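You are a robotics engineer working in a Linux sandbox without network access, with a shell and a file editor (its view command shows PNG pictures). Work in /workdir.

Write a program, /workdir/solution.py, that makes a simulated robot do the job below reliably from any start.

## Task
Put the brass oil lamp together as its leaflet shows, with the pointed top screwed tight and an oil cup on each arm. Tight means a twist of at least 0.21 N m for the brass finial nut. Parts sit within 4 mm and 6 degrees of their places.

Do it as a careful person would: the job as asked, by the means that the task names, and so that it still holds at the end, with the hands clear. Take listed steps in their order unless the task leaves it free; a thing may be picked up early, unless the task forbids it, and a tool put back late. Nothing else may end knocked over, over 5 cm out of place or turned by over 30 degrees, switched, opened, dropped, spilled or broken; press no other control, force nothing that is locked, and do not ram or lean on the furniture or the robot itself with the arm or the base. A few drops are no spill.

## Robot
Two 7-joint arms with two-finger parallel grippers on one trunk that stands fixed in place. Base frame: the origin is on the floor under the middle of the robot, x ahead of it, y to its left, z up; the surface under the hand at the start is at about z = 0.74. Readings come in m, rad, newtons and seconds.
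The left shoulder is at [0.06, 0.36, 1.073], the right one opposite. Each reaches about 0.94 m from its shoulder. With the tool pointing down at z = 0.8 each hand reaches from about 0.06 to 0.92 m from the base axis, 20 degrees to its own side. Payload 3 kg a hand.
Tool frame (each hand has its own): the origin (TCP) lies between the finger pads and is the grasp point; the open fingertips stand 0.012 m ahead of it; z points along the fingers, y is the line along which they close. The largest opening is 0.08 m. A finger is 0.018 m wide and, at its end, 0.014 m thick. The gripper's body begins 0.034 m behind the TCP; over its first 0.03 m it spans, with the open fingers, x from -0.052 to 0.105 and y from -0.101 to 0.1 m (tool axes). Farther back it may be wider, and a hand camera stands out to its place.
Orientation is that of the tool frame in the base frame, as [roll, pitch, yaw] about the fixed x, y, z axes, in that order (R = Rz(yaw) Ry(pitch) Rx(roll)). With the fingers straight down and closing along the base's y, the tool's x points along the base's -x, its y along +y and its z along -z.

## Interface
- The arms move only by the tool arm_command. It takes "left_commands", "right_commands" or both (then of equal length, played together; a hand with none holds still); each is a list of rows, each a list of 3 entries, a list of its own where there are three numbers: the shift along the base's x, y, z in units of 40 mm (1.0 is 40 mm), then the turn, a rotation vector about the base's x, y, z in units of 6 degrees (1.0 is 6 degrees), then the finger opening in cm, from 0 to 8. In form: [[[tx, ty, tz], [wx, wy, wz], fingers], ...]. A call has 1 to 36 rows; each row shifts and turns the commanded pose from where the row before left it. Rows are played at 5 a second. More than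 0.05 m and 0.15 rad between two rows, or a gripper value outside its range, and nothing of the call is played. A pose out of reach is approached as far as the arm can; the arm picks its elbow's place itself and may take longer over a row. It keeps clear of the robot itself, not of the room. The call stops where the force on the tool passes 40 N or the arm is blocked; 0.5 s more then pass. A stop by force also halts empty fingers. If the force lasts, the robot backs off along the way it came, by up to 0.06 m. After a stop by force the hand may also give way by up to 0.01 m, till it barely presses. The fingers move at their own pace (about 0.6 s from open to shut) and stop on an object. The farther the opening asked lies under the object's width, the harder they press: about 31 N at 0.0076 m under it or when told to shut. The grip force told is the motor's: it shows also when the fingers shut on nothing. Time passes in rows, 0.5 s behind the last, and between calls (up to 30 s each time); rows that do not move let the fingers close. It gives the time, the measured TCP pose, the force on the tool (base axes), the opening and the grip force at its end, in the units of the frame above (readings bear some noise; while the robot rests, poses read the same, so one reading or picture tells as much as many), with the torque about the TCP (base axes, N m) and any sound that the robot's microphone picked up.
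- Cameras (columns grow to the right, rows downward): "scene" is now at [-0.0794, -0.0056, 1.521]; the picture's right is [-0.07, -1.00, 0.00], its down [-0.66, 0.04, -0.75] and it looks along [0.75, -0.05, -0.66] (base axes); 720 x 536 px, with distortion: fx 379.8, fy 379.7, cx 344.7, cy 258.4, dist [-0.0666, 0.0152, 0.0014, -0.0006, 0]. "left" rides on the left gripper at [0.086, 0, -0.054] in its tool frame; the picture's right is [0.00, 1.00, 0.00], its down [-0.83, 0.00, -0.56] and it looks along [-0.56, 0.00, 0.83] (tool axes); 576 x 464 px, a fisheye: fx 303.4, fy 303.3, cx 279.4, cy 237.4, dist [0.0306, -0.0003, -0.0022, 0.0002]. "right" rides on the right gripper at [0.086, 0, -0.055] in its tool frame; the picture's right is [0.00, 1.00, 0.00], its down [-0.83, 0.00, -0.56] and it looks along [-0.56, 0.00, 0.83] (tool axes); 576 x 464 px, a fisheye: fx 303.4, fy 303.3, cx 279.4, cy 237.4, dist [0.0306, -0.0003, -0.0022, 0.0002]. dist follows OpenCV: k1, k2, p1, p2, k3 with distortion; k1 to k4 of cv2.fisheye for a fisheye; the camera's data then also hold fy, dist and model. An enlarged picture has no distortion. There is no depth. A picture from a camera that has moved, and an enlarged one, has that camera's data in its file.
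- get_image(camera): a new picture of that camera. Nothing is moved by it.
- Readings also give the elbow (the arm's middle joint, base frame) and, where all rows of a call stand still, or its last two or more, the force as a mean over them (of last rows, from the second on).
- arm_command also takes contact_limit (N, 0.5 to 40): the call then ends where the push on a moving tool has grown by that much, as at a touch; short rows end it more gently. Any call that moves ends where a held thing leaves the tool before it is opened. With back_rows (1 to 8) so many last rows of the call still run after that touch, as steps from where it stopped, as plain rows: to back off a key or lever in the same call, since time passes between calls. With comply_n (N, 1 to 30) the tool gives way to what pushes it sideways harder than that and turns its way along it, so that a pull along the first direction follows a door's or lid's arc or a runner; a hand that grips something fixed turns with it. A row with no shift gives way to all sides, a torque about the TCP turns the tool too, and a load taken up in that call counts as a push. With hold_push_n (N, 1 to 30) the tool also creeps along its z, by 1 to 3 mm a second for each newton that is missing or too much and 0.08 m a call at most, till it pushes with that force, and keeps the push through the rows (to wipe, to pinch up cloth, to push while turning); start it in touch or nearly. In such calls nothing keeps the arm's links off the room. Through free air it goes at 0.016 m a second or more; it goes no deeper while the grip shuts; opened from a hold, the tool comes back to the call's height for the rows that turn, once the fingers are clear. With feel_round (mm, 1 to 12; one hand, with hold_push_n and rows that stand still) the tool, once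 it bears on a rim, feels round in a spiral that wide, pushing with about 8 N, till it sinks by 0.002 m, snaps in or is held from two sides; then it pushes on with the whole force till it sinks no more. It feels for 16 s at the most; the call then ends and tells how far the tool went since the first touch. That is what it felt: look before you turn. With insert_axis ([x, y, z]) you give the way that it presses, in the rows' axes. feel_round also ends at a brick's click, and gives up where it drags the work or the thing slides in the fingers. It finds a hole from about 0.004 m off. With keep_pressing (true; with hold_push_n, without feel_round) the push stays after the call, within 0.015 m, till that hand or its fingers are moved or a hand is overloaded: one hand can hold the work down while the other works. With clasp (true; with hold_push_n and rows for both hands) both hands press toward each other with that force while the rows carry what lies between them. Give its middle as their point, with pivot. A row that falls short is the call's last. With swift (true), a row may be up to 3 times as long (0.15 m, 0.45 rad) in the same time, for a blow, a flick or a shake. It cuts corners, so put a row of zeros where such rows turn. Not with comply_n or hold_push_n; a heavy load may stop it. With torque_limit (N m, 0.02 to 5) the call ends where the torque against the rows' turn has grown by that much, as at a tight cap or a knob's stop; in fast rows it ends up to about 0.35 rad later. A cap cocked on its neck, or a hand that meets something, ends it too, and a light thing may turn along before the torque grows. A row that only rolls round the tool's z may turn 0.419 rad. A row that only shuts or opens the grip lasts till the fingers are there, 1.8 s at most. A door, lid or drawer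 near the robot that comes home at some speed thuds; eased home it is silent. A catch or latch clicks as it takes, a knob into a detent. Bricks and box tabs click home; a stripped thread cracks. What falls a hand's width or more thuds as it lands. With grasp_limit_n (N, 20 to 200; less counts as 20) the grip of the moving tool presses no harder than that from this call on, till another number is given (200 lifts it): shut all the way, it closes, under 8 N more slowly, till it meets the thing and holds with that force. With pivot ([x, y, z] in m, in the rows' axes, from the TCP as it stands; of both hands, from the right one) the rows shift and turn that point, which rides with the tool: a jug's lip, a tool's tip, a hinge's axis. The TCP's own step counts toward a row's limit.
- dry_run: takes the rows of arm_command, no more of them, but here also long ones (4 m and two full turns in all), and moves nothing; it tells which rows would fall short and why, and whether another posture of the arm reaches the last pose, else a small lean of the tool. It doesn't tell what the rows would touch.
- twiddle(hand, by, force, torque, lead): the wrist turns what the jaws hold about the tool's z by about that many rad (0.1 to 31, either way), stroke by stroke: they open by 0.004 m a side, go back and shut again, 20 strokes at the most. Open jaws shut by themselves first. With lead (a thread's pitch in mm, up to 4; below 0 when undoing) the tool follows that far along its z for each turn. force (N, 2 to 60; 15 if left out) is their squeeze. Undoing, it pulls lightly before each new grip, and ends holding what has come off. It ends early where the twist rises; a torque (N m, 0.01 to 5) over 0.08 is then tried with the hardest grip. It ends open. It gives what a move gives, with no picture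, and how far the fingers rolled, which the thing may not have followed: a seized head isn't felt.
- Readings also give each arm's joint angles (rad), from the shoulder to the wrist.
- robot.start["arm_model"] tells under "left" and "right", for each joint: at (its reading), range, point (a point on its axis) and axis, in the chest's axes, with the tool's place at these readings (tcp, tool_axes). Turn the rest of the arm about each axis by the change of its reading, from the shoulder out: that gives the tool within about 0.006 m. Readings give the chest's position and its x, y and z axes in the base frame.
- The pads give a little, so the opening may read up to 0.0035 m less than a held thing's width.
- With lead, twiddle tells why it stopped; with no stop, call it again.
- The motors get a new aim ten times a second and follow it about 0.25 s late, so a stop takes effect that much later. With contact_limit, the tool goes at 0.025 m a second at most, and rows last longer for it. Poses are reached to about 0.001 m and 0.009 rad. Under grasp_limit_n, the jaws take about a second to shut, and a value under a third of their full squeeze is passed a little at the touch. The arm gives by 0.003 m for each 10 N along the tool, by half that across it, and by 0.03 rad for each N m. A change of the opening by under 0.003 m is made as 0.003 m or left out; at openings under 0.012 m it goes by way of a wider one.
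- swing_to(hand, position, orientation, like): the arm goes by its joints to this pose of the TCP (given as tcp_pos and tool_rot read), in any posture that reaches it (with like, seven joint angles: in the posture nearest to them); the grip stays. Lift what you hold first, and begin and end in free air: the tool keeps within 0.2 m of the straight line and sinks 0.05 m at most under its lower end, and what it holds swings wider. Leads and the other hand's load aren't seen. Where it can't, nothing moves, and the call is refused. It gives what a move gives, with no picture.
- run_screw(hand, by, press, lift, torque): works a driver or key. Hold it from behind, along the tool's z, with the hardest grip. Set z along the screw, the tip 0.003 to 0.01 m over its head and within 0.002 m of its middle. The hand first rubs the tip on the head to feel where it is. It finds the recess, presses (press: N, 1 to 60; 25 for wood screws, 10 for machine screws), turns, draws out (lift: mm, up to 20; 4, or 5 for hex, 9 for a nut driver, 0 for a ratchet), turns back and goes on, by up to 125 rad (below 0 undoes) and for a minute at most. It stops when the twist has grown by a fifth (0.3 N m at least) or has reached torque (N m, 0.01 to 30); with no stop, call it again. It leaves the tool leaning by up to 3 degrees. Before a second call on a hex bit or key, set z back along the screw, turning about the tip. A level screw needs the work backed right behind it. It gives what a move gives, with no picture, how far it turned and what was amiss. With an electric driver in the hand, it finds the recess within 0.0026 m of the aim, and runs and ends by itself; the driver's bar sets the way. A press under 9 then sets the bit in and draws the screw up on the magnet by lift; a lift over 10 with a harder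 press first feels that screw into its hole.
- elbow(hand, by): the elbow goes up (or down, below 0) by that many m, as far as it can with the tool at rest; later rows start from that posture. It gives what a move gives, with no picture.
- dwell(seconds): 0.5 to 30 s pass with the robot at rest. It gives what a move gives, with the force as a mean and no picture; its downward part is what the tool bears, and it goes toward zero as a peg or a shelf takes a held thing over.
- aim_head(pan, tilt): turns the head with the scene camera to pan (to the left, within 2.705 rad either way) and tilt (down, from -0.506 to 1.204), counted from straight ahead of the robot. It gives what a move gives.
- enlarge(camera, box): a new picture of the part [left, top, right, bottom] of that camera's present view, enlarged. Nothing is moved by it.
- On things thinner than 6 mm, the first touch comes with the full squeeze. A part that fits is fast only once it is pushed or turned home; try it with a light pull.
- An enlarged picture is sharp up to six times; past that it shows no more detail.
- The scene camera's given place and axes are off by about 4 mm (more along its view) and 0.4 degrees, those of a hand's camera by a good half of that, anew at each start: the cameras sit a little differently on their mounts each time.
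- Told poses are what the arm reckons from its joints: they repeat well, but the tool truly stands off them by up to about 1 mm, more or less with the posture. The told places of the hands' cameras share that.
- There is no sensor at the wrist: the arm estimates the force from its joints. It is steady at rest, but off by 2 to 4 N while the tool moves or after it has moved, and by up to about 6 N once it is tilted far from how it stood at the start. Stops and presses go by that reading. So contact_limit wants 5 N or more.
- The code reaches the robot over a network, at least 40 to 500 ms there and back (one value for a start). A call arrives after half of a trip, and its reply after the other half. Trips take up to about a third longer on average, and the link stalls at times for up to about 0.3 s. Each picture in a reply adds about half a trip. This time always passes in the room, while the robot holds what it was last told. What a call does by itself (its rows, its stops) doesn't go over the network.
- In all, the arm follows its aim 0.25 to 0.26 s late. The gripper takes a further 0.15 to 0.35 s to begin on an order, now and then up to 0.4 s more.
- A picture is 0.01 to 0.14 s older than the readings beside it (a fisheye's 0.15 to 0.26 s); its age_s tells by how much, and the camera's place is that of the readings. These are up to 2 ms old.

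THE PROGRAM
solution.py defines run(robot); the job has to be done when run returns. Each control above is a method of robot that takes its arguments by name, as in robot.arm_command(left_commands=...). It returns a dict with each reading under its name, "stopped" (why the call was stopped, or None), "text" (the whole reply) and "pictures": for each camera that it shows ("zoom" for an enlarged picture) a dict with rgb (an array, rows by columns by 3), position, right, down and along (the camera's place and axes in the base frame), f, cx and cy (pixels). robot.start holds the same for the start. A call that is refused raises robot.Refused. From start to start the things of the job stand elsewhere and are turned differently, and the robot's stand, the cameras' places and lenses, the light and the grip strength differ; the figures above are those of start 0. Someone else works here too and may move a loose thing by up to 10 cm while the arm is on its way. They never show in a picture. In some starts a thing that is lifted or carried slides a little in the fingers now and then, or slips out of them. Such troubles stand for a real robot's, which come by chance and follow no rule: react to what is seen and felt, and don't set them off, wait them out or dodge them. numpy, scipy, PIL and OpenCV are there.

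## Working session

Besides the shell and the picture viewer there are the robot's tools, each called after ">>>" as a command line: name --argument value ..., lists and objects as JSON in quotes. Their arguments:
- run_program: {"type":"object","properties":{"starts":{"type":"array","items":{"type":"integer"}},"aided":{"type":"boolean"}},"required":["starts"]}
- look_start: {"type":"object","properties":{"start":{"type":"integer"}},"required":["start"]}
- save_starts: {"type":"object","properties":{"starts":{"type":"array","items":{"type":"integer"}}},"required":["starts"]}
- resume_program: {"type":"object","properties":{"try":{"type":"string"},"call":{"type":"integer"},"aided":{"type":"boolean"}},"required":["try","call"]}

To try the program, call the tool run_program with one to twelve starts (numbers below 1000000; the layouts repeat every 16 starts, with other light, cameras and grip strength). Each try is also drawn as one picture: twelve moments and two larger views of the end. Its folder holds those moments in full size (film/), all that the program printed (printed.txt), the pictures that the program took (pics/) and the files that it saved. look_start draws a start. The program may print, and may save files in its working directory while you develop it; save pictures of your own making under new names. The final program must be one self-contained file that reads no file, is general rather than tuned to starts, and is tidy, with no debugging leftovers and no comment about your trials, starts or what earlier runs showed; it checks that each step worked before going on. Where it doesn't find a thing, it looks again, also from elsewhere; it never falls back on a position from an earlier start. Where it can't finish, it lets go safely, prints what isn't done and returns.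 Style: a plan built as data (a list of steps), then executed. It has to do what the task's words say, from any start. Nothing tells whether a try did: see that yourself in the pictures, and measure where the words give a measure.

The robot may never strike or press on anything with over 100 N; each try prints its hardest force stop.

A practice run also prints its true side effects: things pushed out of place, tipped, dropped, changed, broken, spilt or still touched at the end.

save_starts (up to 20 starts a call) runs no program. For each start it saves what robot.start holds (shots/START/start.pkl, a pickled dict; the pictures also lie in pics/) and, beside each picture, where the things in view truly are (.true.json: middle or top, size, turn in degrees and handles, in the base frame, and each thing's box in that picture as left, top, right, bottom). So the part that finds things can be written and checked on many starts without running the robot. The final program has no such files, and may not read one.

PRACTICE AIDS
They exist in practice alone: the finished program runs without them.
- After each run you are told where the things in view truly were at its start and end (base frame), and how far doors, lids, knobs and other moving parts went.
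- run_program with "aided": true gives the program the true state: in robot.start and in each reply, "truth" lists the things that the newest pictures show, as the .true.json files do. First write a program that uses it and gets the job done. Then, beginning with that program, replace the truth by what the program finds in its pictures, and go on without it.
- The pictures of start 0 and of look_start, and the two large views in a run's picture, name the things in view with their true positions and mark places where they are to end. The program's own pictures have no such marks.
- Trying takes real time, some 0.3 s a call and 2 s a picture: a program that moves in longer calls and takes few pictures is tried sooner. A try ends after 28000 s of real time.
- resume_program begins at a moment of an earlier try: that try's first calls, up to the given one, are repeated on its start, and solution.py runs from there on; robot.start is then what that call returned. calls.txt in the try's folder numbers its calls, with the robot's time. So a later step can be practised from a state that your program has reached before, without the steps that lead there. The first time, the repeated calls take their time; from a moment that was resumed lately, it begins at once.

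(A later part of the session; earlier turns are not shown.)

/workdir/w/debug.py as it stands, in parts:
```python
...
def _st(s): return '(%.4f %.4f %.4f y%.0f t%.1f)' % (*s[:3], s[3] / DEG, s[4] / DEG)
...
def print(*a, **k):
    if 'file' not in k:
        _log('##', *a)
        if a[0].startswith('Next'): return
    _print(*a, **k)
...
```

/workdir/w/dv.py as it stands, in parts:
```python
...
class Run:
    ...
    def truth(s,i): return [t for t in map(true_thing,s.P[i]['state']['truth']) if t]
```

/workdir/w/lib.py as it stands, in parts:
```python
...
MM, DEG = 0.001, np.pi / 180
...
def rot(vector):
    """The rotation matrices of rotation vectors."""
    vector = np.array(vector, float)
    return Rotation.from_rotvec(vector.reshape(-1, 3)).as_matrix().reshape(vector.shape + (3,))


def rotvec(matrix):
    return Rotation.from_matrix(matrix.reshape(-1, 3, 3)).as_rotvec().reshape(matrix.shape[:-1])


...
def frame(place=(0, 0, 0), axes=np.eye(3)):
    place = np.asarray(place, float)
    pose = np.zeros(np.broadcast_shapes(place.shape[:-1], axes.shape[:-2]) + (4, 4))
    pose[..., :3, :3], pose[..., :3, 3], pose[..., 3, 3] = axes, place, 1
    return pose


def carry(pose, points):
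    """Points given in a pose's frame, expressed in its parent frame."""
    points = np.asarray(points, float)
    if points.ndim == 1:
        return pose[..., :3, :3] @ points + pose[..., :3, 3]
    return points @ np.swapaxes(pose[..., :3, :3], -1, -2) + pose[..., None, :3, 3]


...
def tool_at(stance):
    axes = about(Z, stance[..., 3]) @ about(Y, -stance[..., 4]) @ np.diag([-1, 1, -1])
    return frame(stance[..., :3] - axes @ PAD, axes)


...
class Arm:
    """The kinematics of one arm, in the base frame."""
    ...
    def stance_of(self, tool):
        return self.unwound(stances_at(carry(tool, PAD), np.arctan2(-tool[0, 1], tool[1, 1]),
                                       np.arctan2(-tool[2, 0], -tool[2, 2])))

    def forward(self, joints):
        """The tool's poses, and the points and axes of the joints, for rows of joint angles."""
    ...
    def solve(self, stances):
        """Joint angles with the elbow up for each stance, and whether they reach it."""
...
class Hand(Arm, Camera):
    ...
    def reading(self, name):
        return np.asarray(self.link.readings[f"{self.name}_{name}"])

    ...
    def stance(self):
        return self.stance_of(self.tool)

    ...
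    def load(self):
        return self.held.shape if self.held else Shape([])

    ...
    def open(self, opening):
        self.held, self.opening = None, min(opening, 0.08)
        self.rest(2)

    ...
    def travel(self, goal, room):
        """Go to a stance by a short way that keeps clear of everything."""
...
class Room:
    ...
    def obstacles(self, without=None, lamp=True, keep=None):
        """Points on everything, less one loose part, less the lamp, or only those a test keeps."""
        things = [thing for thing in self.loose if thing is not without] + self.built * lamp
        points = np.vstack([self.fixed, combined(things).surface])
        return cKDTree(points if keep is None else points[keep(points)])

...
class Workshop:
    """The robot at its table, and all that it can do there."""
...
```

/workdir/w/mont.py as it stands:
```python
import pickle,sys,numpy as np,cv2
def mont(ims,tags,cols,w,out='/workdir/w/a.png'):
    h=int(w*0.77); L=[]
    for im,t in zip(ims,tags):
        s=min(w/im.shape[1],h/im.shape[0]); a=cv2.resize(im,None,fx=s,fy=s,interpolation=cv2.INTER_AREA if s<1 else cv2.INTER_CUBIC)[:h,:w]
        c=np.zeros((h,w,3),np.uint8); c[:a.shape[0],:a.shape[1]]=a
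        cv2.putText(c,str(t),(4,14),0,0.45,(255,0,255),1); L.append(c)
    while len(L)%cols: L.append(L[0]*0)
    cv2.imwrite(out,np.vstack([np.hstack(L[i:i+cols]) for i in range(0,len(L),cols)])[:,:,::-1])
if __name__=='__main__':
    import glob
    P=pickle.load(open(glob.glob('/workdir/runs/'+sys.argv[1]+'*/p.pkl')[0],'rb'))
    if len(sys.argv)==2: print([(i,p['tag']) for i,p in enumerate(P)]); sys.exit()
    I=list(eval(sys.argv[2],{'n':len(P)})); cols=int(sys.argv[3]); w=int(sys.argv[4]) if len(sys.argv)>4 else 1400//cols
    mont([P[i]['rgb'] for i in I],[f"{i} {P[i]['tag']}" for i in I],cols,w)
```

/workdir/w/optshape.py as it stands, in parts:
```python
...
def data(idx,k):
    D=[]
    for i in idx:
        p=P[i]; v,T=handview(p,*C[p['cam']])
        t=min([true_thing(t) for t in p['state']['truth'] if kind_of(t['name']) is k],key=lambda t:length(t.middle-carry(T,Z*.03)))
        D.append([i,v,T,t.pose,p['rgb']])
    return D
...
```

```bash
cd /workdir && for r in 107 110; do echo == $r; grep -E "move l .* q \[" runs/017_start$r/log.txt | sed -E 's/off \[[^]]*\] F \[[^]]*\] gap [0-9.]+//; s/  */ /g' | head -40; done; python3 - <<'E'
import pickle, numpy as np
np.set_printoptions(precision=3,suppress=True,linewidth=200)
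s=pickle.load(open('/workdir/runs/017_start107/start.pkl','rb'))
for side in ('left','right'):
    m=s['arm_model'][side]
    print(side); print(np.c_[m['at'],m['range'],m['point'],m['axis']])
E
```

```text
== 107
 2.9 c1 p-1 move l (0.3595 0.5603 1.0798 y30 t-0.1) q [-0.4 -0.6 -0.1 2.6 -0.1 1.1 0. ]
 25.7 c7 p2 move l (0.7564 0.0655 1.0256 y-30 t0.4) q [ 0.2 0.8 0.3 1.1 -0.2 1.3 -0. ]
 49.1 c17 p4 move l (0.5328 0.1068 0.8263 y-30 t24.0) q [ 0.5 0.4 -0.1 2.5 -0.4 -0.2 0.3]
 68.1 c24 p6 move l (0.6812 0.0922 1.0305 y-105 t24.5) q [-0.6 0.8 1.2 1.6 -0.4 1.1 -1.2]
 73.7 c27 p7 move l (0.7383 -0.0096 1.0298 y-45 t24.4) q [-0.1 0.7 0.8 1.5 -0.5 0.7 -0. ]
 106.6 c40 p10 move l (0.7965 0.0296 1.0192 y-45 t24.0) q [-0.1 0.8 0.8 1.3 -0.5 0.8 -0.1]
 132.1 c50 p12 move l (0.8827 0.2380 0.8137 y-15 t32.2) q [-0.2 1.1 0.4 1.3 -0.6 0.3 0.2]
 150.0 c57 p14 move l (0.6811 0.0912 1.0224 y-105 t31.6) q [-0.7 0.9 1.3 1.7 -0.4 1.1 -1.3]
 183.9 c70 p17 move l (0.6224 0.1963 0.8405 y-30 t32.2) q [-0.2 0.5 0.5 2.4 0.3 -0.2 -0.6]
 200.0 c77 p19 move l (0.7392 0.1177 1.0497 y-30 t32.1) q [ 0.3 0.3 0.1 1.9 0.2 0.4 -0.4]
 236.8 c93 p22 move l (0.6937 0.2258 0.8096 y-15 t31.5) q [ 0.1 0.6 0.1 2.2 0.1 -0.2 -0.2]
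 250.8 c100 p24 move l (0.7379 0.1163 1.0179 y-30 t32.1) q [ 0.1 0.4 0.2 1.9 0.1 0.3 -0.3]
 281.1 c113 p27 move l (0.3596 0.5601 1.0806 y30 t-0.2) q [ 1.9 0.7 -2.5 2.6 0.4 1.2 -0.4]
 345.3 c133 p32 move l (0.6467 0.3016 0.8282 y-15 t15.9) q [ 2.4 -0.7 -2.4 2.2 -1. 0.4 0.5]
 360.2 c140 p34 move l (0.6589 0.0545 1.0303 y-75 t16.1) q [ 2.5 -0.9 -1.7 1.8 -0.8 1.1 -0.4]
 383.8 c151 p37 move l (0.7434 0.3897 0.7985 y-88 t-47.6) q [ 2.7 -1.2 -2.2 1.4 -1.6 1.6 -0.7]
 400.1 c158 p39 move l (0.6887 0.2351 0.7995 y-30 t33.0) q [ 2.1 -1.4 -2. 2. -1.9 0.6 0.6]
 411.8 c163 p40 move l (0.6756 0.2407 0.8217 y-30 t8.1) q [ 2.2 -1.2 -1.9 1.9 -1.4 1. 0.4]
 427.1 c170 p42 move l (0.6604 0.0560 1.0210 y-75 t8.0) q [ 2.6 -1.1 -1.6 1.6 -1.1 1.4 -0.3]
 444.4 c181 p45 move l (0.7315 0.0439 1.0471 y-48 t11.7) q [ 2.7 -1.1 -1.7 1.4 -1.1 1.3 0.1]
 453.6 c187 p46 move l (0.7381 0.0471 1.0411 y-47 t3.7) q [ 2.9 -1.2 -1.6 1.2 -1.2 1.6 0.1]
 456.3 c189 p46 move l (0.7382 0.0489 1.0474 y-46 t4.0) q [ 2.9 -1.2 -1.6 1.1 -1.2 1.6 0.1]
 458.8 c191 p46 move l (0.7385 0.0497 1.0519 y-46 t4.0) q [ 2.9 -1.2 -1.6 1.1 -1.2 1.6 0.1]
== 110
 4.3 c1 p-1 move l (0.3589 0.5607 1.0801 y30 t-0.0) q [-0.2 -0.6 -0.4 2.6 -0.3 1.2 0.1]
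 26.6 c7 p2 move l (0.6494 0.2751 0.8223 y-30 t31.8) q [ 0.2 0.5 0. 2.1 1.7 0.1 -1.9]
 45.8 c14 p4 move l (0.7046 -0.1059 1.0307 y-60 t33.9) q [ 0.7 0.6 -0.2 1.5 0.6 0.6 -0.9]
 80.7 c27 p7 move l (0.6315 0.1110 0.8147 y-45 t32.0) q [ 0.1 0.6 0.4 2. 1.4 -0. -1.8]
 96.8 c34 p9 move l (0.7012 -0.1040 1.0221 y-60 t31.5) q [ 0.8 0.6 -0.2 1.5 0.6 0.6 -0.8]
 129.9 c47 p12 move l (0.7713 0.0391 0.8413 y-60 t32.1) q [ 0.4 0.9 0. 1.5 0.8 0.4 -1.3]
 145.4 c54 p14 move l (0.8026 -0.0259 1.0499 y-45 t31.8) q [ 0.6 0.7 -0.3 1.2 0.5 0.7 -0.6]
 192.6 c74 p17 move l (0.8137 0.1683 0.8103 y-15 t31.9) q [ 0.6 1. -0.3 1.5 0.9 0.2 -0.6]
 208.3 c81 p19 move l (0.8047 -0.0265 1.0180 y-45 t32.0) q [ 0.7 0.8 -0.3 1.2 0.6 0.7 -0.7]
 241.0 c94 p22 move l (0.3597 0.5600 1.0796 y30 t0.2) q [ 0.4 -1. -0.9 2.6 -0.7 1.4 0.5]
 343.5 c133 p32 move l (0.7110 0.2244 0.7989 y-159 t-48.0) q [ 2.6 -1. -2.2 2. -2.2 1. -1. ]
 362.6 c140 p34 move l (0.6678 0.0657 0.7996 y-30 t33.2) q [ 2.5 -1.4 -2. 1.9 -2. 0.7 1. ]
 378.1 c145 p35 move l (0.3598 0.5600 1.0808 y30 t0.2) q [ 0.7 -1.3 -1. 2.5 -0.9 1.6 0.7]
 713.7 c223 p48 move l (0.6516 -0.0725 0.8210 y-30 t24.0) q [ 2.9 -1.3 -2. 1.6 -1.7 0.9 0.9]
 733.1 c230 p50 move l (0.7430 -0.0475 0.9765 y-72 t24.2) q [ 2.9 -1.5 -1.6 1.3 -1.3 1.2 -0.3]
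 744.9 c235 p51 move l (0.6672 0.0667 0.8046 y-30 t24.4) q [ 2.5 -1.4 -1.9 1.9 -1.8 0.9 0.8]
 758.7 c240 p52 move l (0.3599 0.5600 1.0802 y30 t0.2) q [ 0.8 -1.4 -1. 2.5 -1. 1.7 0.8]
 776.9 c246 p56 move l (0.6514 0.0855 0.8235 y-45 t23.6) q [ 2.4 -1.5 -1.8 2. -1.7 0.9 0.4]
 791.9 c253 p58 move l (0.7467 -0.0451 0.9767 y-74 t24.3) q [ 2.9 -1.4 -1.6 1.2 -1.3 1.2 -0.4]
 803.0 c258 p59 move l (0.6760 0.0756 0.8032 y-30 t24.6) q [ 2.5 -1.4 -1.9 1.8 -1.8 0.8 0.8]
 816.5 c263 p60 move l (0.3593 0.5598 1.0801 y30 t0.2) q [ 0.7 -1.3 -1. 2.5 -0.9 1.7 0.8]
 834.8 c269 p64 move l (0.6568 0.0948 0.8234 y-45 t23.8) q [ 2.4 -1.4 -1.9 1.9 -1.7 0.8 0.4]
 850.6 c276 p66 move l (0.7463 -0.0437 0.9771 y-74 t23.7) q [ 2.9 -1.4 -1.6 1.2 -1.3 1.2 -0.4]
 864.1 c282 p67 move l (0.6751 0.0752 0.8043 y-30 t24.5) q [ 2.5 -1.4 -1.9 1.9 -1.8 0.9 0.8]
 878.1 c287 p68 move l (0.3604 0.5596 1.0801 y30 t0.2) q [ 0.8 -1.4 -1. 2.5 -1. 1.7 0.8]
left
[[-0.201 -2.862  2.862  0.06   0.36   0.     0.     0.    -1.   ]
 [-0.245 -1.728  1.728  0.06   0.36   0.    -0.2    0.98   0.   ]
 [ 0.023 -2.862  2.862 -0.015  0.345  0.307  0.237  0.048 -0.97 ]
 [ 2.426  0.105  3.037  0.064  0.359  0.327 -0.178  0.984  0.005]
 [ 0.007 -2.862  2.862  0.42   0.424  0.174 -0.805 -0.149  0.574]
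 [ 0.959 -0.576  3.124  0.42   0.424  0.174 -0.182  0.983  0.   ]
 [-0.182 -3.648  2.077  0.506  0.44   0.067 -0.001 -0.     1.   ]]
right
[[ 0.652 -2.862  2.862  0.06  -0.36   0.     0.     0.     1.   ]
 [-0.22  -1.728  1.728  0.06  -0.36   0.    -0.607  0.795  0.   ]
 [ 0.096 -2.862  2.862  0.005 -0.402  0.308 -0.174 -0.133  0.976]
 [ 2.264  0.105  3.037  0.064 -0.347  0.326 -0.678  0.734 -0.021]
 [ 0.024 -2.862  2.862  0.344 -0.091  0.224  0.66   0.597 -0.456]
 [ 1.097 -0.576  3.124  0.344 -0.091  0.224 -0.671  0.742  0.   ]
 [ 0.735 -3.648  2.077  0.409 -0.032  0.117 -0.    -0.    -1.   ]]
```

```bash
cd /workdir && for r in 98; do echo == $r; grep -E "move r .* q \[" runs/017_start$r/log.txt | sed -E 's/off \[[^]]*\] F \[[^]]*\] gap [0-9.]+//; s/  */ /g' | head -40; done
```

```text
== 98
 7.7 c2 p-1 move r (0.3599 -0.5598 1.0800 y-30 t-0.2) q [-0.3 -0.6 -0.2 2.6 -0.2 1.1 0.1]
 25.4 c7 p2 move r (0.7942 -0.1555 1.0260 y45 t0.1) q [ 0.2 0.8 0.1 1. -0.1 1.3 -0.5]
 48.4 c17 p4 move r (0.3604 -0.5606 1.0796 y-30 t0.2) q [-0.3 -0.6 -0.3 2.6 -0.2 1.1 0.1]
 211.9 c82 p19 move r (0.6087 -0.2144 0.8102 y60 t32.1) q [ 0.5 0.5 -0.3 2.2 1.5 0.5 -2.1]
 227.3 c89 p21 move r (0.6574 -0.0619 1.0180 y30 t31.6) q [ 1.1 0.3 -0.6 2.1 0.5 0.3 -0.4]
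 239.8 c98 p23 move r (0.6570 -0.0611 1.0172 y30 t31.6) q [ 1.1 0.3 -0.6 2.1 0.5 0.3 -0.4]
 252.0 c107 p25 move r (0.6565 -0.0616 1.0177 y30 t31.8) q [ 1. 0.3 -0.6 2.1 0.5 0.3 -0.5]
 283.4 c120 p28 move r (0.8951 -0.2718 0.8184 y-25 t31.9) q [ 0.6 1.3 -0.8 1.1 0.7 0.5 0.4]
 293.1 c124 p29 move r (0.3588 -0.5602 1.0812 y-30 t0.1) q [ 1.9 0.7 -2.5 2.6 0.4 1.2 -0.4]
 312.8 c130 p33 move r (0.8943 -0.2705 0.8171 y-25 t32.0) q [ 0.6 1.3 -0.8 1.1 0.7 0.5 0.4]
 325.2 c136 p34 move r (0.3598 -0.5592 1.0792 y-30 t-0.0) q [ 1.9 0.7 -2.5 2.6 0.4 1.2 -0.4]
 345.4 c142 p38 move r (0.8945 -0.2698 0.8182 y-25 t31.9) q [ 0.6 1.3 -0.8 1.1 0.7 0.5 0.4]
 363.5 c150 p40 move r (0.6578 -0.0497 1.0248 y30 t32.6) q [ 1.2 0.3 -0.7 2.1 0.6 0.3 -0.5]
 387.7 c161 p43 move r (0.5872 -0.0934 0.8290 y30 t15.9) q [ 1. 0.5 -0.5 2.2 0.9 0.3 -0.7]
 402.1 c168 p45 move r (0.6458 -0.0919 1.0295 y60 t16.2) q [ 1.1 0.3 -0.7 1.9 0.5 0.8 -1. ]
 424.2 c179 p48 move r (0.3594 -0.5601 1.0793 y-30 t0.2) q [ 0.3 -0.8 -0.7 2.6 -0.5 1.3 0.4]
 470.6 c193 p51 move r (0.5913 0.0594 0.8220 y45 t7.9) q [ 0.9 0.7 -0.3 1.8 0.3 0.6 -0.3]
 486.8 c200 p53 move r (0.6457 -0.0924 1.0216 y60 t7.8) q [ 0.8 0.3 -0.4 1.9 0.3 0.9 -0.8]
 504.3 c211 p56 move r (0.7193 -0.1006 1.0467 y44 t11.7) q [ 0.7 0.4 -0.4 1.6 0.3 1. -0.6]
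 679.9 c219 p57 move r (0.7274 -0.0924 0.9829 y99 t-0.0) q [ 0.1 0.6 0.3 1.4 -0.2 1.1 -1.2]
 722.4 c243 p58 move r (0.3604 -0.5597 1.0796 y-30 t0.2) q [-0.4 -0.6 -0.2 2.6 -0.1 1.1 0. ]
 738.1 c249 p62 move r (0.8067 -0.4809 0.8183 y-0 t32.0) q [-0.3 0.8 0.1 1.7 0.1 0. -0.3]
 754.4 c256 p64 move r (0.6629 -0.1272 0.9761 y30 t31.8) q [ 0. 0.3 0.3 2.2 0. 0.1 -0.2]
 774.4 c264 p66 move r (0.8075 -0.3434 0.8272 y120 t-15.9) q [-0.2 0.9 0.3 1.4 -0.6 0.8 -1.6]
 796.6 c271 p68 move r (0.6823 -0.0453 0.9768 y90 t-16.3) q [ 0.3 0.7 0.4 1.3 -0.5 1.4 -0.8]
 819.4 c280 p70 move r (0.7539 -0.4336 0.8238 y15 t24.2) q [-0.3 0.7 0.2 1.9 0.2 0.2 -0.6]
 836.1 c287 p72 move r (0.7423 -0.1612 0.9774 y120 t23.6) q [-0.3 0.8 0.7 1.3 -0.1 1.3 -1.8]
 860.2 c296 p74 move r (0.6857 -0.3636 0.8295 y-30 t0.2) q [-0.2 0.6 0.2 1.9 -0.2 0.7 0.6]
 880.0 c303 p76 move r (0.7557 -0.0361 0.9789 y30 t-0.0) q [ 0.2 0.9 0.4 1. -0.3 1.3 0. ]
 900.5 c311 p78 move r (0.6495 -0.2965 0.8301 y30 t-0.1) q [-0.2 0.5 0.3 2. -0.3 0.6 -0.2]
 919.5 c318 p80 move r (0.7878 -0.1008 0.9778 y15 t0.3) q [ 0.1 0.9 0.4 1. -0.3 1.3 0.2]
 936.1 c326 p82 move r (0.3598 -0.5592 1.0800 y-30 t-0.2) q [-0.5 -0.6 -0.1 2.6 -0. 1.1 -0. ]
```

```bash
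cd /workdir/w && cat dv.py tp.py && cat > /tmp/t1.py <<'E'
import sys; sys.path.insert(0,'/workdir/w')
from dv import *
R=Run('017_start98')
st=R.P[29]['state']
s=R.start
arm=Arm(s['arm_model']['right'], frame(s["chest position"], rot(rotvec(np.transpose(s["chest axes"])))))
q=np.array([st['right_joint angles']])
tool,pts,axes=arm.forward(q)
print(q, st['right_elbow'], st['right_tcp_pos']); print(pts[0]); print(axes[0])
stn=arm.stance_of(tool[0])
qn,ok=arm.solve(stn[None]); print(qn,ok); t2,p2,a2=arm.forward(qn); print(p2[0]); print(a2[0])
room=R.room(29); print(room.lamp.tip)
ob=room.obstacles()
for (t,p,a) in ((tool,pts,axes),(t2,p2,a2)):
    elbow,wrist=p[:,3],p[:,5]
    sp=np.stack([carry(t, Z * z) for z in (-0.14, -0.2, -0.26)]+[wrist, wrist + 0.075 * arm.inward * a[:, 5]]+[wrist + (elbow - wrist) * share for share in (0.2, 0.45, 0.7, 1)],1)[0]
    d,i=ob.query(sp); print(np.c_[sp,d-arm.LINK_RADII,ob.data[i]])
for t in R.truth(0): print(t['name'],t.get('centre'),t.get('size'))
E
python3 /tmp/t1.py
```

```text
import sys,os,pickle,glob; sys.path.insert(0,'/workdir/w')
from lib import *
from mont import mont
def tool(st,h): return frame(st[h+'_tcp_pos'],Rotation.from_euler('xyz',st[h+'_tool_rot']).as_matrix())
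def load(r): return pickle.load(open(glob.glob('/workdir/runs/'+r+'/p.pkl')[0],'rb'))
def starts(): return [(i,pickle.load(open(f'/workdir/shots/{i}/start.pkl','rb'))) for i in sorted(os.listdir('/workdir/shots'),key=int)]
NAMES={'foot':FOOT,'collar':COLLAR,'dish':DISH,'vase':VASE,'bead':BEAD,'bracket':BRACKET,'reel':REEL,'finial':FINIAL,'oil cup':CUP}
def kind_of(n):
    for k,v in NAMES.items():
        if k in n: return v
def dots(im,uv,col,s=1,o=(0,0),r=1):
    for u in uv: cv2.circle(im,tuple(np.int32(np.round(((u-o+.5)*s-.5)*16))),r*16,col,-1,cv2.LINE_AA,4)
def true_thing(t):
    k=kind_of(t['name'])
    if k is None: return
    R=about(Z,t['yaw']*DEG)@about(Y,t['tilt']*DEG)
    c=np.array(t['centre']); mid=Z*.119 if k is FOOT else Z*.015 if k is CUP else k.middle
    return Thing(k,frame(c-R@mid,R))
def handview(p,err,tc):
    h=p['cam']; st=p['state']; v=View.of(p); T=tool(st,h)
    v.camera=shifted(v.camera,T[:3,:3]@err); v.cover=hand_shape(st[h+'_finger_gap']).placed(T)
    c=v.table_colour(); v.balance(tc if c is None else tc*c.sum()/tc.sum()); return v,T
def calib(i):
    s=pickle.load(open(f'/workdir/shots/{i}/start.pkl','rb'))
    return {h:(mount_error(View.of(s['pictures'][h]),tool(s,h),s[h+'_finger_gap']),View.of(s['pictures'][h]).table_colour()) for h in ('left','right')}
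def overlay(v,rgb,shape,pose,cover=Shape([]),W=460):
    pts,out,ol=visible_edges(v,shape.placed(pose),cover,min(4*v.pixel_size(pose[:3,3]),.003)); uv=v.project(pts)
    if len(uv)==0: return rgb
    lo=np.maximum(uv.min(0)-10,0).astype(int); hi=(uv.max(0)+10).astype(int); s=min(W/(hi-lo)[0],W*.77/(hi-lo)[1])
    im=cv2.resize(rgb[lo[1]:hi[1],lo[0]:hi[0]],None,fx=s,fy=s,interpolation=cv2.INTER_CUBIC)
    dots(im,uv[ol],(255,0,0),s,lo); dots(im,uv[~ol],(0,255,0),s,lo); return im
def judge(found,truth,v,tol=.015):
    T=[t for t in map(true_thing,truth) if t]; out=[]; sup=[]
    for f in found:
        m=[t for t in T if t.kind is f.kind and length(t.middle-f.middle)<tol and abs(t.pose[2,2]-f.pose[2,2])<.2]
        if m: T.remove(m[0]); sup.append(round(f.support,2))
        else: out.append(f'FALSE {f.kind.name} {f.middle.round(2)} z{f.pose[2,2]:.1f} {f.support:.2f}')
    for t in T:
        S=t.shape.surface
        if v.shows(v.project(S)).mean()>.95 and v.cover.blocks(S,v.eye).mean()<.2: out.append(f'MISS {t.kind.name} {t.middle.round(2)} d{length(t.middle-v.eye):.2f}')
    return len(sup),min(sup,default=0),out
K={k.name:k for k in KINDS}
class Run:
    def __init__(s,name):
        s.P=load(name); st=s.start=pickle.load(open(f'/workdir/runs/{name}/start.pkl','rb'))
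        s.C={h:(mount_error(View.of(st['pictures'][h]),tool(st,h),st[h+'_finger_gap']),View.of(st['pictures'][h]).table_colour()) for h in ('left','right')}
        s.sc=View.of(st['pictures']['scene']).table_colour()
    def view(s,i):
        p=s.P[i]; v=View.of(p); h=p['cam']
        if h=='scene': v.camera=shifted(v.camera,p['offset']); return v.balance(s.sc)
        T=tool(p['state'],h); v.camera=shifted(v.camera,T[:3,:3]@s.C[h][0]); v.cover=hand_shape(p['state'][h+'_finger_gap']).placed(T); return v.balance(s.C[h][1])
    def room(s,i):
        p=s.P[i]; r=Room()
        if p['lamp']:
            L=r.lamp=Lamp(p['lamp'][0]); L.stack=[K[n] for n in p['lamp'][1]]; L.cups,L.finial_rise,L.tight=p['lamp'][2:]
        r.loose=[Thing(K[n],a,b) for n,a,b in p['loose']]; r.spots,r.fixed=p['room']; return r
    def truth(s,i): return [t for t in map(true_thing,s.P[i]['state']['truth']) if t]
# offline plan check on true layouts
from dv import *
import types,time,lib
def shop_for(i):
    s=pickle.load(open(f'/workdir/shots/{i}/start.pkl','rb'))
    return Workshop(types.SimpleNamespace(start=s)),s
import json
def layout(i):
    T={}
    for f in glob.glob(f'/workdir/shots/{i}/pics/*.true.json')+glob.glob(f'/workdir/shots/{i}/*.true.json'):
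        j=json.load(open(f))
        for t in (j if isinstance(j,list) else j['things']): T[tuple(t['centre'])]=t
    return list(T.values())
if __name__=='__main__':
  for i in sys.argv[1:]:
    t0=time.time(); shop,s=shop_for(i); room=shop.room; raw=layout(i); T=[t for t in map(true_thing,raw) if t]
    room.lamp=lamp=Lamp(frame([t for t in T if t.kind is FOOT][0].pose[:3,3])); room.loose=[t for t in T if t.kind is not FOOT]
    v=shop.head.develop(s['pictures']['scene']); room.spots,room.fixed=furniture(v,T)
    hull=ConvexHull(room.spots[:,:2]).equations; G=grid(np.arange(.25,1.2,.0125),np.arange(-.7,.7,.0125),[TABLE_Z]); G=G[(G[:,:2]@hull[:,:2].T+hull[:,2]).max(1)<1e-6]
    F=[]
    for t in raw:
        if 'rail' in t['name']: F.append(carry(frame(t['centre'],about(Z,t['yaw']*DEG)),grid(np.arange(-.12,.121,.01),[-.015,0,.015],[.007])))
    room.fixed=np.vstack(F+[room.fixed[room.fixed[:,0]>1.0],[[1.5,0,.74]]]); room.spots=G[cKDTree(room.fixed[:,:2]).query(G[:,:2])[0]>.01]
    out=[f'L{i} n{len(room.loose)} {lamp.place[:2].round(2)}']
    def mv(gain,w=None):
        st=shop.better_stand(gain,w)
        if st is not None: lamp.pose=frame(st,lamp.pose[:3,:3]); out.append(f'MOVE{st[:2].round(2)}')
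        return st is not None
    for kind in STACK[1:]+[CUP]*5:
        if kind is not CUP: mv(0.004+0.008*(len(lamp.stack)-1))
        c=sorted([t for t in room.loose if t.kind is kind],key=lambda c:-shop.cup_hand().distance(c.middle))
        if not c: out.append('-'); lamp.stack+=[kind]*(kind is not CUP); continue
        th=c[0]; pl=socket_places if kind is CUP else rod_places
        for _ in range(3):
            d,ind=shop.rate_grasps(th,pl)
            if not(not d and (th.upright or not ind) and mv(.008,th)): break
        if d or ind:
            cost,g=min(d or ind,key=lambda o:o[0]); out.append('%s%s:%s%.0f/%.0f'%('' if d else 'RE-',kind.name.split()[-1][:4],g.hand.name[0],g.stance[4]/DEG,cost))
        else: out.append(('PINCH-' if any(fingertip_grasps(h,room,th) for h in shop.hands) else 'FAIL-')+kind.name)
        room.loose.remove(th)
        if kind is CUP:
            if d:
                a=cheapest(*socket_places(g.hand,room,CUP,g.upright_tilt[None]),''); lamp.cups.add(min(range(5),key=lambda k:length(lamp.cup(k).middle-a[:3])))
            else: lamp.cups.add(min(set(range(5))-lamp.cups))
        else: lamp.stack.append(kind)
        if kind is BRACKET: lamp.pose=frame(lamp.place,about(Z,shop.cup_hand().bearing(lamp.place)+.55))
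        if kind is FINIAL: lamp.finial_rise=0
    print(' '.join(out),flush=True)
[[ 0.642  1.321 -0.826  1.114  0.693  0.541  0.415]] [0.353, -0.2172, 1.0972] [0.8937, -0.2711, 0.8209]
[[ 0.060172   -0.35998799  1.0729    ]
 [ 0.060172   -0.35998799  1.0729    ]
 [ 0.30531978 -0.17660906  1.15102575]
 [ 0.35277875 -0.21693335  1.09689574]
 [ 0.71875426 -0.22619317  0.95467496]
 [ 0.71875426 -0.22619317  0.95467496]
 [ 0.8466791  -0.24814584  0.90605444]]
[[ 0.          0.          1.        ]
 [-0.59891336  0.80080797  0.        ]
 [ 0.77590283  0.58029723  0.24731241]
 [-0.2603252   0.65168524 -0.71237234]
 [ 0.85789649 -0.18240827 -0.48029933]
 [ 0.08275423  0.97173142 -0.22113402]
 [ 0.47430284 -0.23359202 -0.8488065 ]]
[[ 0.18954864  1.10081622 -0.10194534  1.13794005 -0.47834665  0.48493873
   0.98670157]] [ True]
[[ 0.060172   -0.35998799  1.0729    ]
 [ 0.060172   -0.35998799  1.0729    ]
 [ 0.33680488 -0.30684374  1.21600429]
 [ 0.3749463  -0.30814806  1.14284699]
 [ 0.72651154 -0.27318477  0.9712952 ]
 [ 0.72651154 -0.27318477  0.9712952 ]
 [ 0.84635192 -0.24883432  0.90605733]]
[[ 0.          0.          1.        ]
 [-0.18855913  0.98205706  0.        ]
 [ 0.87550137  0.1681082   0.45295748]
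 [-0.14228935  0.98562328 -0.09076187]
 [ 0.7863637   0.05682755 -0.61510111]
 [-0.4029732   0.80195795 -0.44100623]
 [ 0.47747972 -0.22690692 -0.84883877]]
[ 0.72643485 -0.10228233  0.978     ]
[[ 0.82774386 -0.23876421  0.94001674  0.10815459  0.7340124  -0.1175001
   0.901     ]
 [ 0.79928571 -0.22474869  0.9909451   0.08977121  0.72643485 -0.10628233
   0.977     ]
 [ 0.77082755 -0.21073316  1.04187347  0.08072588  0.72643485 -0.10628233
   0.977     ]
 [ 0.71875426 -0.22619317  0.95467496  0.05957549  0.72793883 -0.11851279
   0.9035    ]
 [ 0.72496083 -0.15331332  0.93808991 -0.00788739  0.72643485 -0.10628233
   0.9404375 ]
 [ 0.64555916 -0.22434121  0.98311912  0.08323485  0.72643485 -0.10628233
   0.977     ]
 [ 0.55406528 -0.22202625  1.01867431  0.15076923  0.72243485 -0.10228233
   0.977     ]
 [ 0.4625714  -0.2197113   1.05422951  0.22543692  0.72243485 -0.10228233
   0.977     ]
 [ 0.35277875 -0.21693335  1.09689574  0.3251734   0.72243485 -0.10228233
   0.977     ]]
[[ 0.82728957 -0.23972017  0.94002135  0.10862232  0.7340124  -0.1175001
   0.901     ]
 [ 0.7986408  -0.22610576  0.99095166  0.09059162  0.72643485 -0.10628233
   0.977     ]
 [ 0.76999203 -0.21249135  1.04188196  0.08186073  0.72643485 -0.10628233
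   0.977     ]
 [ 0.72651154 -0.27318477  0.9712952   0.10690291  0.72643485 -0.10628233
   0.97090625]
 [ 0.69628855 -0.21303792  0.93821973  0.04942703  0.72197415 -0.11796008
   0.9035    ]
 [ 0.6561985  -0.28017742  1.00560556  0.12971275  0.72643485 -0.10628233
   0.977     ]
 [ 0.56830718 -0.28891825  1.0484935   0.19173695  0.72493485 -0.1048804
   0.978     ]
 [ 0.48041587 -0.29765907  1.09138145  0.26137366  0.72493485 -0.1048804
   0.978     ]
 [ 0.3749463  -0.30814806  1.14284699  0.35661679  0.72243485 -0.10228233
   0.977     ]]Traceback (most recent call last):
  File "/tmp/t1.py", line 18, in <module>
    for t in R.truth(0): print(t['name'],t.get('centre'),t.get('size'))
                               ~^^^^^^^^
TypeError: 'Thing' object is not subscriptable
```

View /workdir/runs/017_start98/film.png

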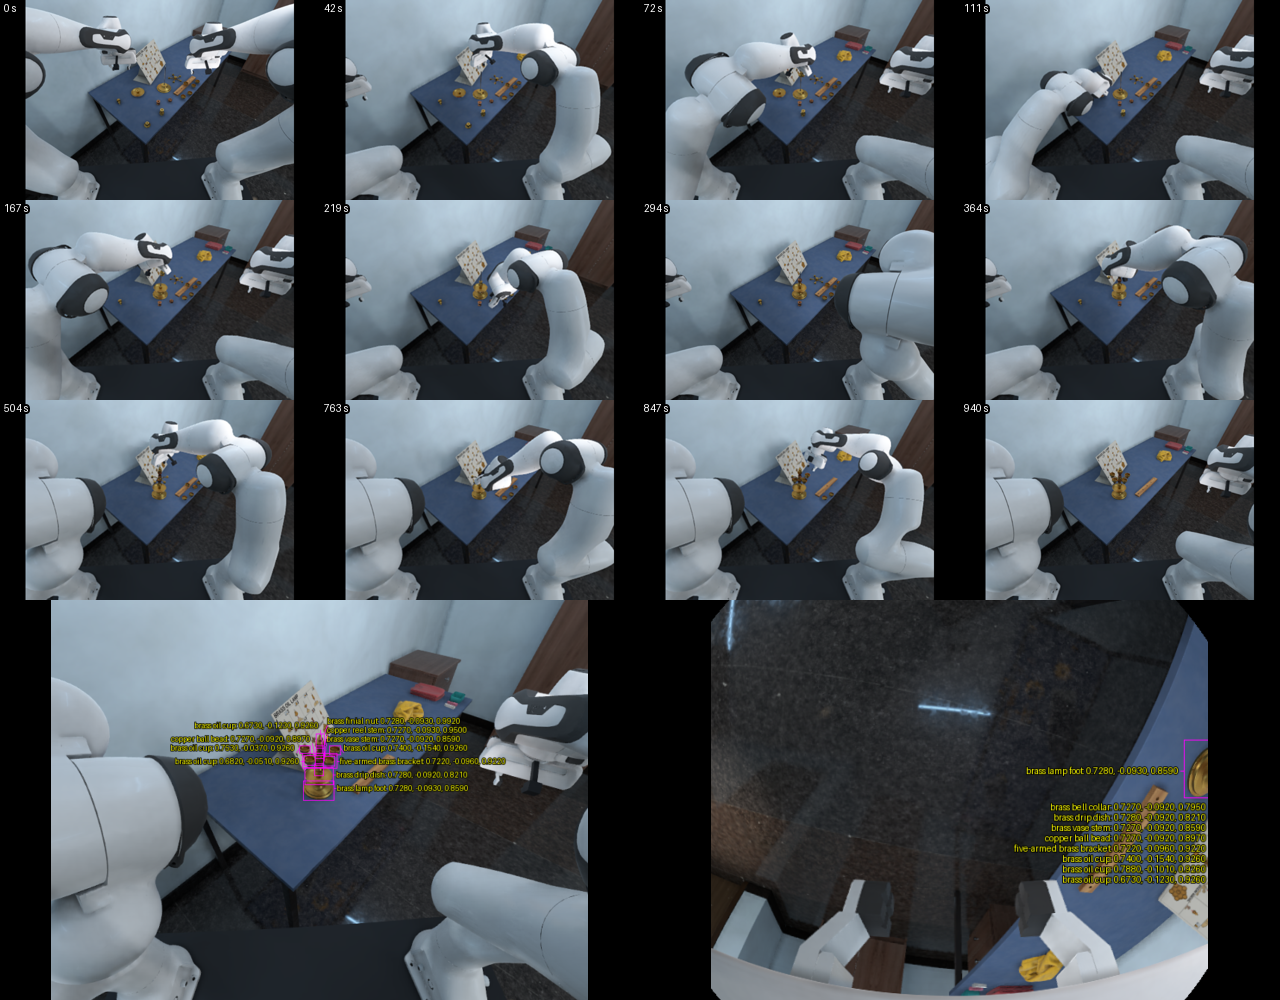

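```bash
cd /workdir && sed -n 118,126p runs/017_start98/calls.txt | cut -c1-250; cat w/build.sh; cat > /tmp/extra.py <<'E'
RESUME=('017_start98',29)
def _run(robot):
    shop=Workshop(robot); h=shop.hands[1]
    def rep(tag,r=None):
        qn=h.solve(h.stance[None])[0]; e=h.forward(qn)[1][0,3]
        print(tag,'t',shop.link.readings['time_s'],_st(h.stance),h.reading('joint angles'),'dev',((h.reading('elbow')-e)/MM).round(0), r and (r['stopped'], r['text'].split('\n')[0][:200]))
    rep('start')
    s0=h.stance
    rep('elbow',shop.link('elbow',hand='right',by=0.3))
    rep('elbow',shop.link('elbow',hand='right',by=0.3))
    rep('elbow',shop.link('elbow',hand='right',by=0.02))
    h.opening=h.gap
    h.travel(h.berth,shop.room); rep('berth')
    try: rep('elbow',shop.link('elbow',hand='right',by=0.3))
    except Setback as e: print(e)
    T=tool_at(h.berth)
    rep('swing',shop.link('swing_to',hand='right',position=T[:3,3].tolist(),orientation=Rotation.from_matrix(T[:3,:3]).as_euler('xyz').tolist(),like=h.solve(h.berth[None])[0][0].tolist()))
    h.travel(s0,shop.room); rep('back')
    rep('elbow',shop.link('elbow',hand='right',by=0.3))
    h.travel(h.berth,shop.room); rep('berth')
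    rep('swing',shop.link('swing_to',hand='right',position=T[:3,3].tolist(),orientation=Rotation.from_matrix(T[:3,:3]).as_euler('xyz').tolist(),like=[1.9,.7,-2.5,2.6,.4,1.2,-.4]))
    rep('elbow',shop.link('elbow',hand='right',by=0.3))
    rep('swing',shop.link('swing_to',hand='right',position=T[:3,3].tolist(),orientation=Rotation.from_matrix(T[:3,:3]).as_euler('xyz').tolist(),like=h.solve(h.berth[None])[0][0].tolist()))
E
w/build.sh dev "$(cat /tmp/extra.py)"
```

```text
118 275.1 s arm_command
119 275.2 s get_image
120 283.4 s arm_command
121 283.6 s get_image
122 286.5 s arm_command
123 287.9 s arm_command
124 293.1 s arm_command
125 294.2 s aim_head
126 294.3 s get_image
#!/bin/bash
# build.sh -> w/lib.py ; build.sh dev ['extra python'] -> solution.py with logging ; build.sh final -> clean solution.py
cd /workdir && cat w/src/*.py > w/lib.py
[ "$1" = dev ] && { cat w/lib.py w/debug.py > solution.py; echo "$2" >> solution.py; }
[ "$1" = final ] && cp w/lib.py solution.py
python3 -c "import sys; sys.path.insert(0,'w'); import lib"
```

>>> resume_program --try "017_start98" --call 121 --aided true

```text
start 98: the program ran to its end; ended at 322 s after 12 calls; force stops 0; side effects: none; picture: runs/018_start98/film.png
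truly, at the start (base frame, m): brass lamp foot middle [0.793, -0.156, 0.859], turned 135.0 degrees; brass bell collar middle [0.413, 0.009, 0.753], turned 126.0 degrees; brass drip dish middle [0.747, 0.081, 0.753], turned 55.0 degrees; brass vase stem middle [0.502, -0.103, 0.765], turned 166.0 degrees; copper ball bead middle [0.628, -0.185, 0.753], turned -16.0 degrees; five-armed brass bracket middle [0.918, -0.284, 0.752], turned 64.0 degrees; copper reel stem middle [0.604, -0.086, 0.756], turned 130.0 degrees; brass oil cup middle [0.78, -0.426, 0.755], turned -119.0 degrees; brass oil cup middle [0.686, -0.365, 0.755], turned 15.0 degrees; brass oil cup middle [0.814, -0.361, 0.758], turned -135.0 degrees; brass oil cup middle [0.648, -0.298, 0.755], turned -70.0 degrees; brass oil cup middle [0.838, -0.481, 0.755], turned 16.0 degrees; brass finial nut middle [0.638, 0.232, 0.752], turned 135.0 degrees; drilled cup rail middle [0.814, -0.361, 0.747], turned -45.0 degrees
truly, at the end (base frame, m): brass lamp foot middle [0.728, -0.096, 0.859], turned 134.0 degrees; brass bell collar middle [0.728, -0.095, 0.795], turned 142.0 degrees; brass drip dish middle [0.728, -0.095, 0.821], turned 8.0 degrees; brass vase stem middle [0.728, -0.095, 0.859], turned 165.0 degrees; copper ball bead middle [0.728, -0.095, 0.897], turned -37.0 degrees; five-armed brass bracket middle [0.918, -0.284, 0.752], turned 64.0 degrees; copper reel stem middle [0.604, -0.086, 0.756], turned 130.0 degrees; brass oil cup middle [0.78, -0.426, 0.755], turned -119.0 degrees; brass oil cup middle [0.686, -0.365, 0.755], turned 15.0 degrees; brass oil cup middle [0.814, -0.361, 0.758], turned -135.0 degrees; brass oil cup middle [0.648, -0.298, 0.755], turned -70.0 degrees; brass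 oil cup middle [0.838, -0.481, 0.755], turned 16.0 degrees; brass finial nut middle [0.638, 0.232, 0.752], turned 135.0 degrees
start t 283.6 (0.8952 -0.2719 0.8183 y-25 t31.9) [ 0.642  1.321 -0.826  1.114  0.693  0.541  0.415] dev [-22.  91. -46.] None
elbow t 286.1 (0.8948 -0.2712 0.8184 y-25 t31.9) [ 0.297  1.115 -0.258  1.152 -0.255  0.459  0.881] dev [-4. 21. -2.] (None, 'time_s: 286.1')
elbow t 287.0 (0.8947 -0.2712 0.8181 y-25 t31.9) [ 0.297  1.115 -0.257  1.152 -0.253  0.459  0.88 ] dev [-4. 21. -3.] (None, 'time_s: 287.0')
elbow t 288.0 (0.8947 -0.2712 0.8181 y-25 t31.9) [ 0.297  1.115 -0.257  1.152 -0.253  0.459  0.88 ] dev [-4. 21. -3.] (None, 'time_s: 288.0')
berth t 293.1 (0.3591 -0.5597 1.0795 y-30 t-0.1) [-0.161 -0.648 -0.386  2.609 -0.25   1.157  0.154] dev [-36. -62.  -9.] None
elbow t 294.3 (0.3594 -0.5593 1.0795 y-30 t-0.1) [-0.33  -0.614 -0.232  2.613 -0.148  1.138  0.066] dev [-20. -32.  -3.] (None, 'time_s: 294.3')
swing t 295.4 (0.3605 -0.5602 1.0797 y-30 t-0.1) [-0.503 -0.595 -0.077  2.611 -0.049  1.127 -0.023] dev [-2. -5.  0.] (None, 'time_s: 295.4')
back t 301.1 (0.8930 -0.2723 0.8182 y-25 t31.9) [ 0.105  1.093  0.026  1.141 -0.654  0.51   1.068] dev [  3. -17.  -1.] None
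elbow t 302.1 (0.8930 -0.2726 0.8185 y-25 t31.9) [ 0.105  1.093  0.026  1.141 -0.654  0.51   1.068] dev [  3. -17.  -1.] (None, 'time_s: 302.1')
berth t 307.2 (0.3602 -0.5608 1.0805 y-30 t0.3) [-0.541 -0.6   -0.04   2.615 -0.031  1.121 -0.038] dev [ 1.  1. -0.] None
swing t 314.2 (0.3604 -0.5595 1.0801 y-30 t-0.0) [ 1.813  0.756 -2.492  2.588  0.456  1.232 -0.466] dev [105. 124. -32.] (None, 'time_s: 314.2')
elbow t 315.6 (0.3597 -0.5598 1.0802 y-30 t-0.0) [ 2.201  0.63  -2.824  2.608  0.204  1.148 -0.246] dev [45. 62. -6.] (None, 'time_s: 315.6')
swing t 321.9 (0.3603 -0.5598 1.0798 y-30 t0.1) [-0.52  -0.6   -0.061  2.615 -0.037  1.124 -0.035] dev [-1. -1. -0.] (None, 'time_s: 321.9')
```

```bash
cd /workdir && cat > /tmp/extra.py <<'E'
RESUME=('017_start107',46)
def _run(robot):
    shop=Workshop(robot); h=shop.hands[0]
    def rep(tag,r=None):
        qn=h.solve(h.stance[None])[0]; e=h.forward(qn)[1][0,3]
        print(tag,'t',shop.link.readings['time_s'],_st(h.stance),h.reading('joint angles'),'dev',((h.reading('elbow')-e)/MM).round(0), [l[:300] for l in shop.link.readings['text'].split('\n') if not l.startswith(('left_','right_','chest','head','time'))])
    rep('start')
    h.opening=h.gap
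    try: h.travel(h.berth,shop.room)
    except Setback as e: print(e)
    rep('berth')
    rep('elbow',shop.link('elbow',hand='left',by=-0.04))
    try: h.travel(h.berth,shop.room)
    except Setback as e: print(e)
    rep('berth')
E
w/build.sh dev "$(cat /tmp/extra.py)"
```

```text
(no output)
```

>>> resume_program --try "017_start107" --call 186 --aided true

```text
start 107: the program ran to its end; ended at 454 s after 1 calls; force stops 0; side effects: none; picture: runs/019_start107/film.png
truly, at the start (base frame, m): brass lamp foot middle [0.754, 0.064, 0.859], turned 173.0 degrees; brass bell collar middle [0.55, 0.095, 0.753], turned 93.0 degrees; brass drip dish middle [0.918, 0.229, 0.753], turned -106.0 degrees; brass vase stem middle [0.652, 0.179, 0.765], turned -144.0 degrees; copper ball bead middle [0.726, 0.218, 0.753], turned -56.0 degrees; five-armed brass bracket middle [0.739, -0.113, 0.752], turned 3.0 degrees; copper reel stem middle [0.664, 0.296, 0.756], turned -46.0 degrees; brass oil cup middle [0.623, 0.021, 0.758], turned -179.0 degrees; brass oil cup middle [0.638, 0.095, 0.755], turned 12.0 degrees; brass oil cup middle [0.55, 0.003, 0.755], turned -33.0 degrees; brass oil cup middle [0.754, -0.309, 0.755], turned 92.0 degrees; brass oil cup middle [0.543, -0.283, 0.755], turned -67.0 degrees; brass finial nut middle [0.74, 0.428, 0.752], turned -158.0 degrees; drilled cup rail middle [0.626, -0.123, 0.747], turned -89.0 degrees
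truly, at the end (base frame, m): brass lamp foot middle [0.738, 0.035, 0.859], turned 178.0 degrees; brass bell collar middle [0.738, 0.035, 0.795], turned 70.0 degrees; brass drip dish middle [0.738, 0.035, 0.821], turned 161.0 degrees; brass vase stem middle [0.739, 0.035, 0.859], turned -142.0 degrees; copper ball bead middle [0.738, 0.035, 0.897], turned -69.0 degrees; five-armed brass bracket middle [0.741, 0.041, 0.922], turned -24.0 degrees; copper reel stem middle [0.739, 0.035, 0.95], turned -106.0 degrees; brass oil cup middle [0.623, 0.021, 0.758], turned -179.0 degrees; brass oil cup middle [0.638, 0.095, 0.755], turned 12.0 degrees; brass oil cup middle [0.55, 0.003, 0.755], turned -33.0 degrees; brass oil cup middle [0.754, -0.309, 0.755], turned 92.0 degrees; brass oil cup middle [0.543, -0.283, 0.755], turned -67.0 degrees; brass finial nut middle [0.738, 0.035, 0.999], turned 128.0 degrees; drilled cup rail middle [0.626, -0.123, 0.747], turned -89.0 degrees; oil lamp leaflet middle [0.994, -0.143, 0.873], turned -94.0 degrees
start t 452.5 (0.7380 0.0457 1.0349 y-47 t3.4) [ 2.862 -1.223 -1.625  1.147 -1.234  1.606  0.054] dev [ 76. 108. -99.] ['left hand out of reach, approached as far as the arm can: row 3 (row 3: joint 1 at its end (1 is at the shoulder); short by 0.01 m and 0.0 rad)', "left joints allow a turn about the tool's z of: [3.665, -1.92]"]
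nt call last):
  File "solution.py", line 1989, in _run
    try: h.travel(h.berth,shop.room)
         ~~~~~~~~^^^^^^^^^^^^^^^^^^^
  File "solution.py", line 1047, in travel
    self.move(*best[1:], pace=BRISK, slop=0.012)
    ~~~~~~~~~^^^^^^^^^^^^^^^^^^^^^^^^^^^^^^^^^^^
  File "solution.py", line 1004, in move
    raise Setback(f"the {self.name} hand fell short of its place")
<run_path>.Setback: the left hand fell short of its place

During handling of the above exception, another exception occurred:

Traceback (most recent call last):
  File "solution.py", line 1976, in run
    try: _run(robot)
         ~~~~^^^^^^^
  File "solution.py", line 1990, in _run
    except Setback as e: print(e)
                         ~~~~~^^^
  File "solution.py", line 1971, in print
    if a[0].startswith('Next'): return
       ^^^^^^^^^^^^^^^
AttributeError: 'Setback' object has no attribute 'startswith'
```

```bash
cd /workdir && grep -v "   stopped: stopped in row .* changed by" runs/017_start1/log.txt | sed 's/  */ /g' | awk '/Next: put the five/{f=1} f' | grep -v "move . .* q \[" | cut -c1-150 | head -75
```

```text
(no output)
```

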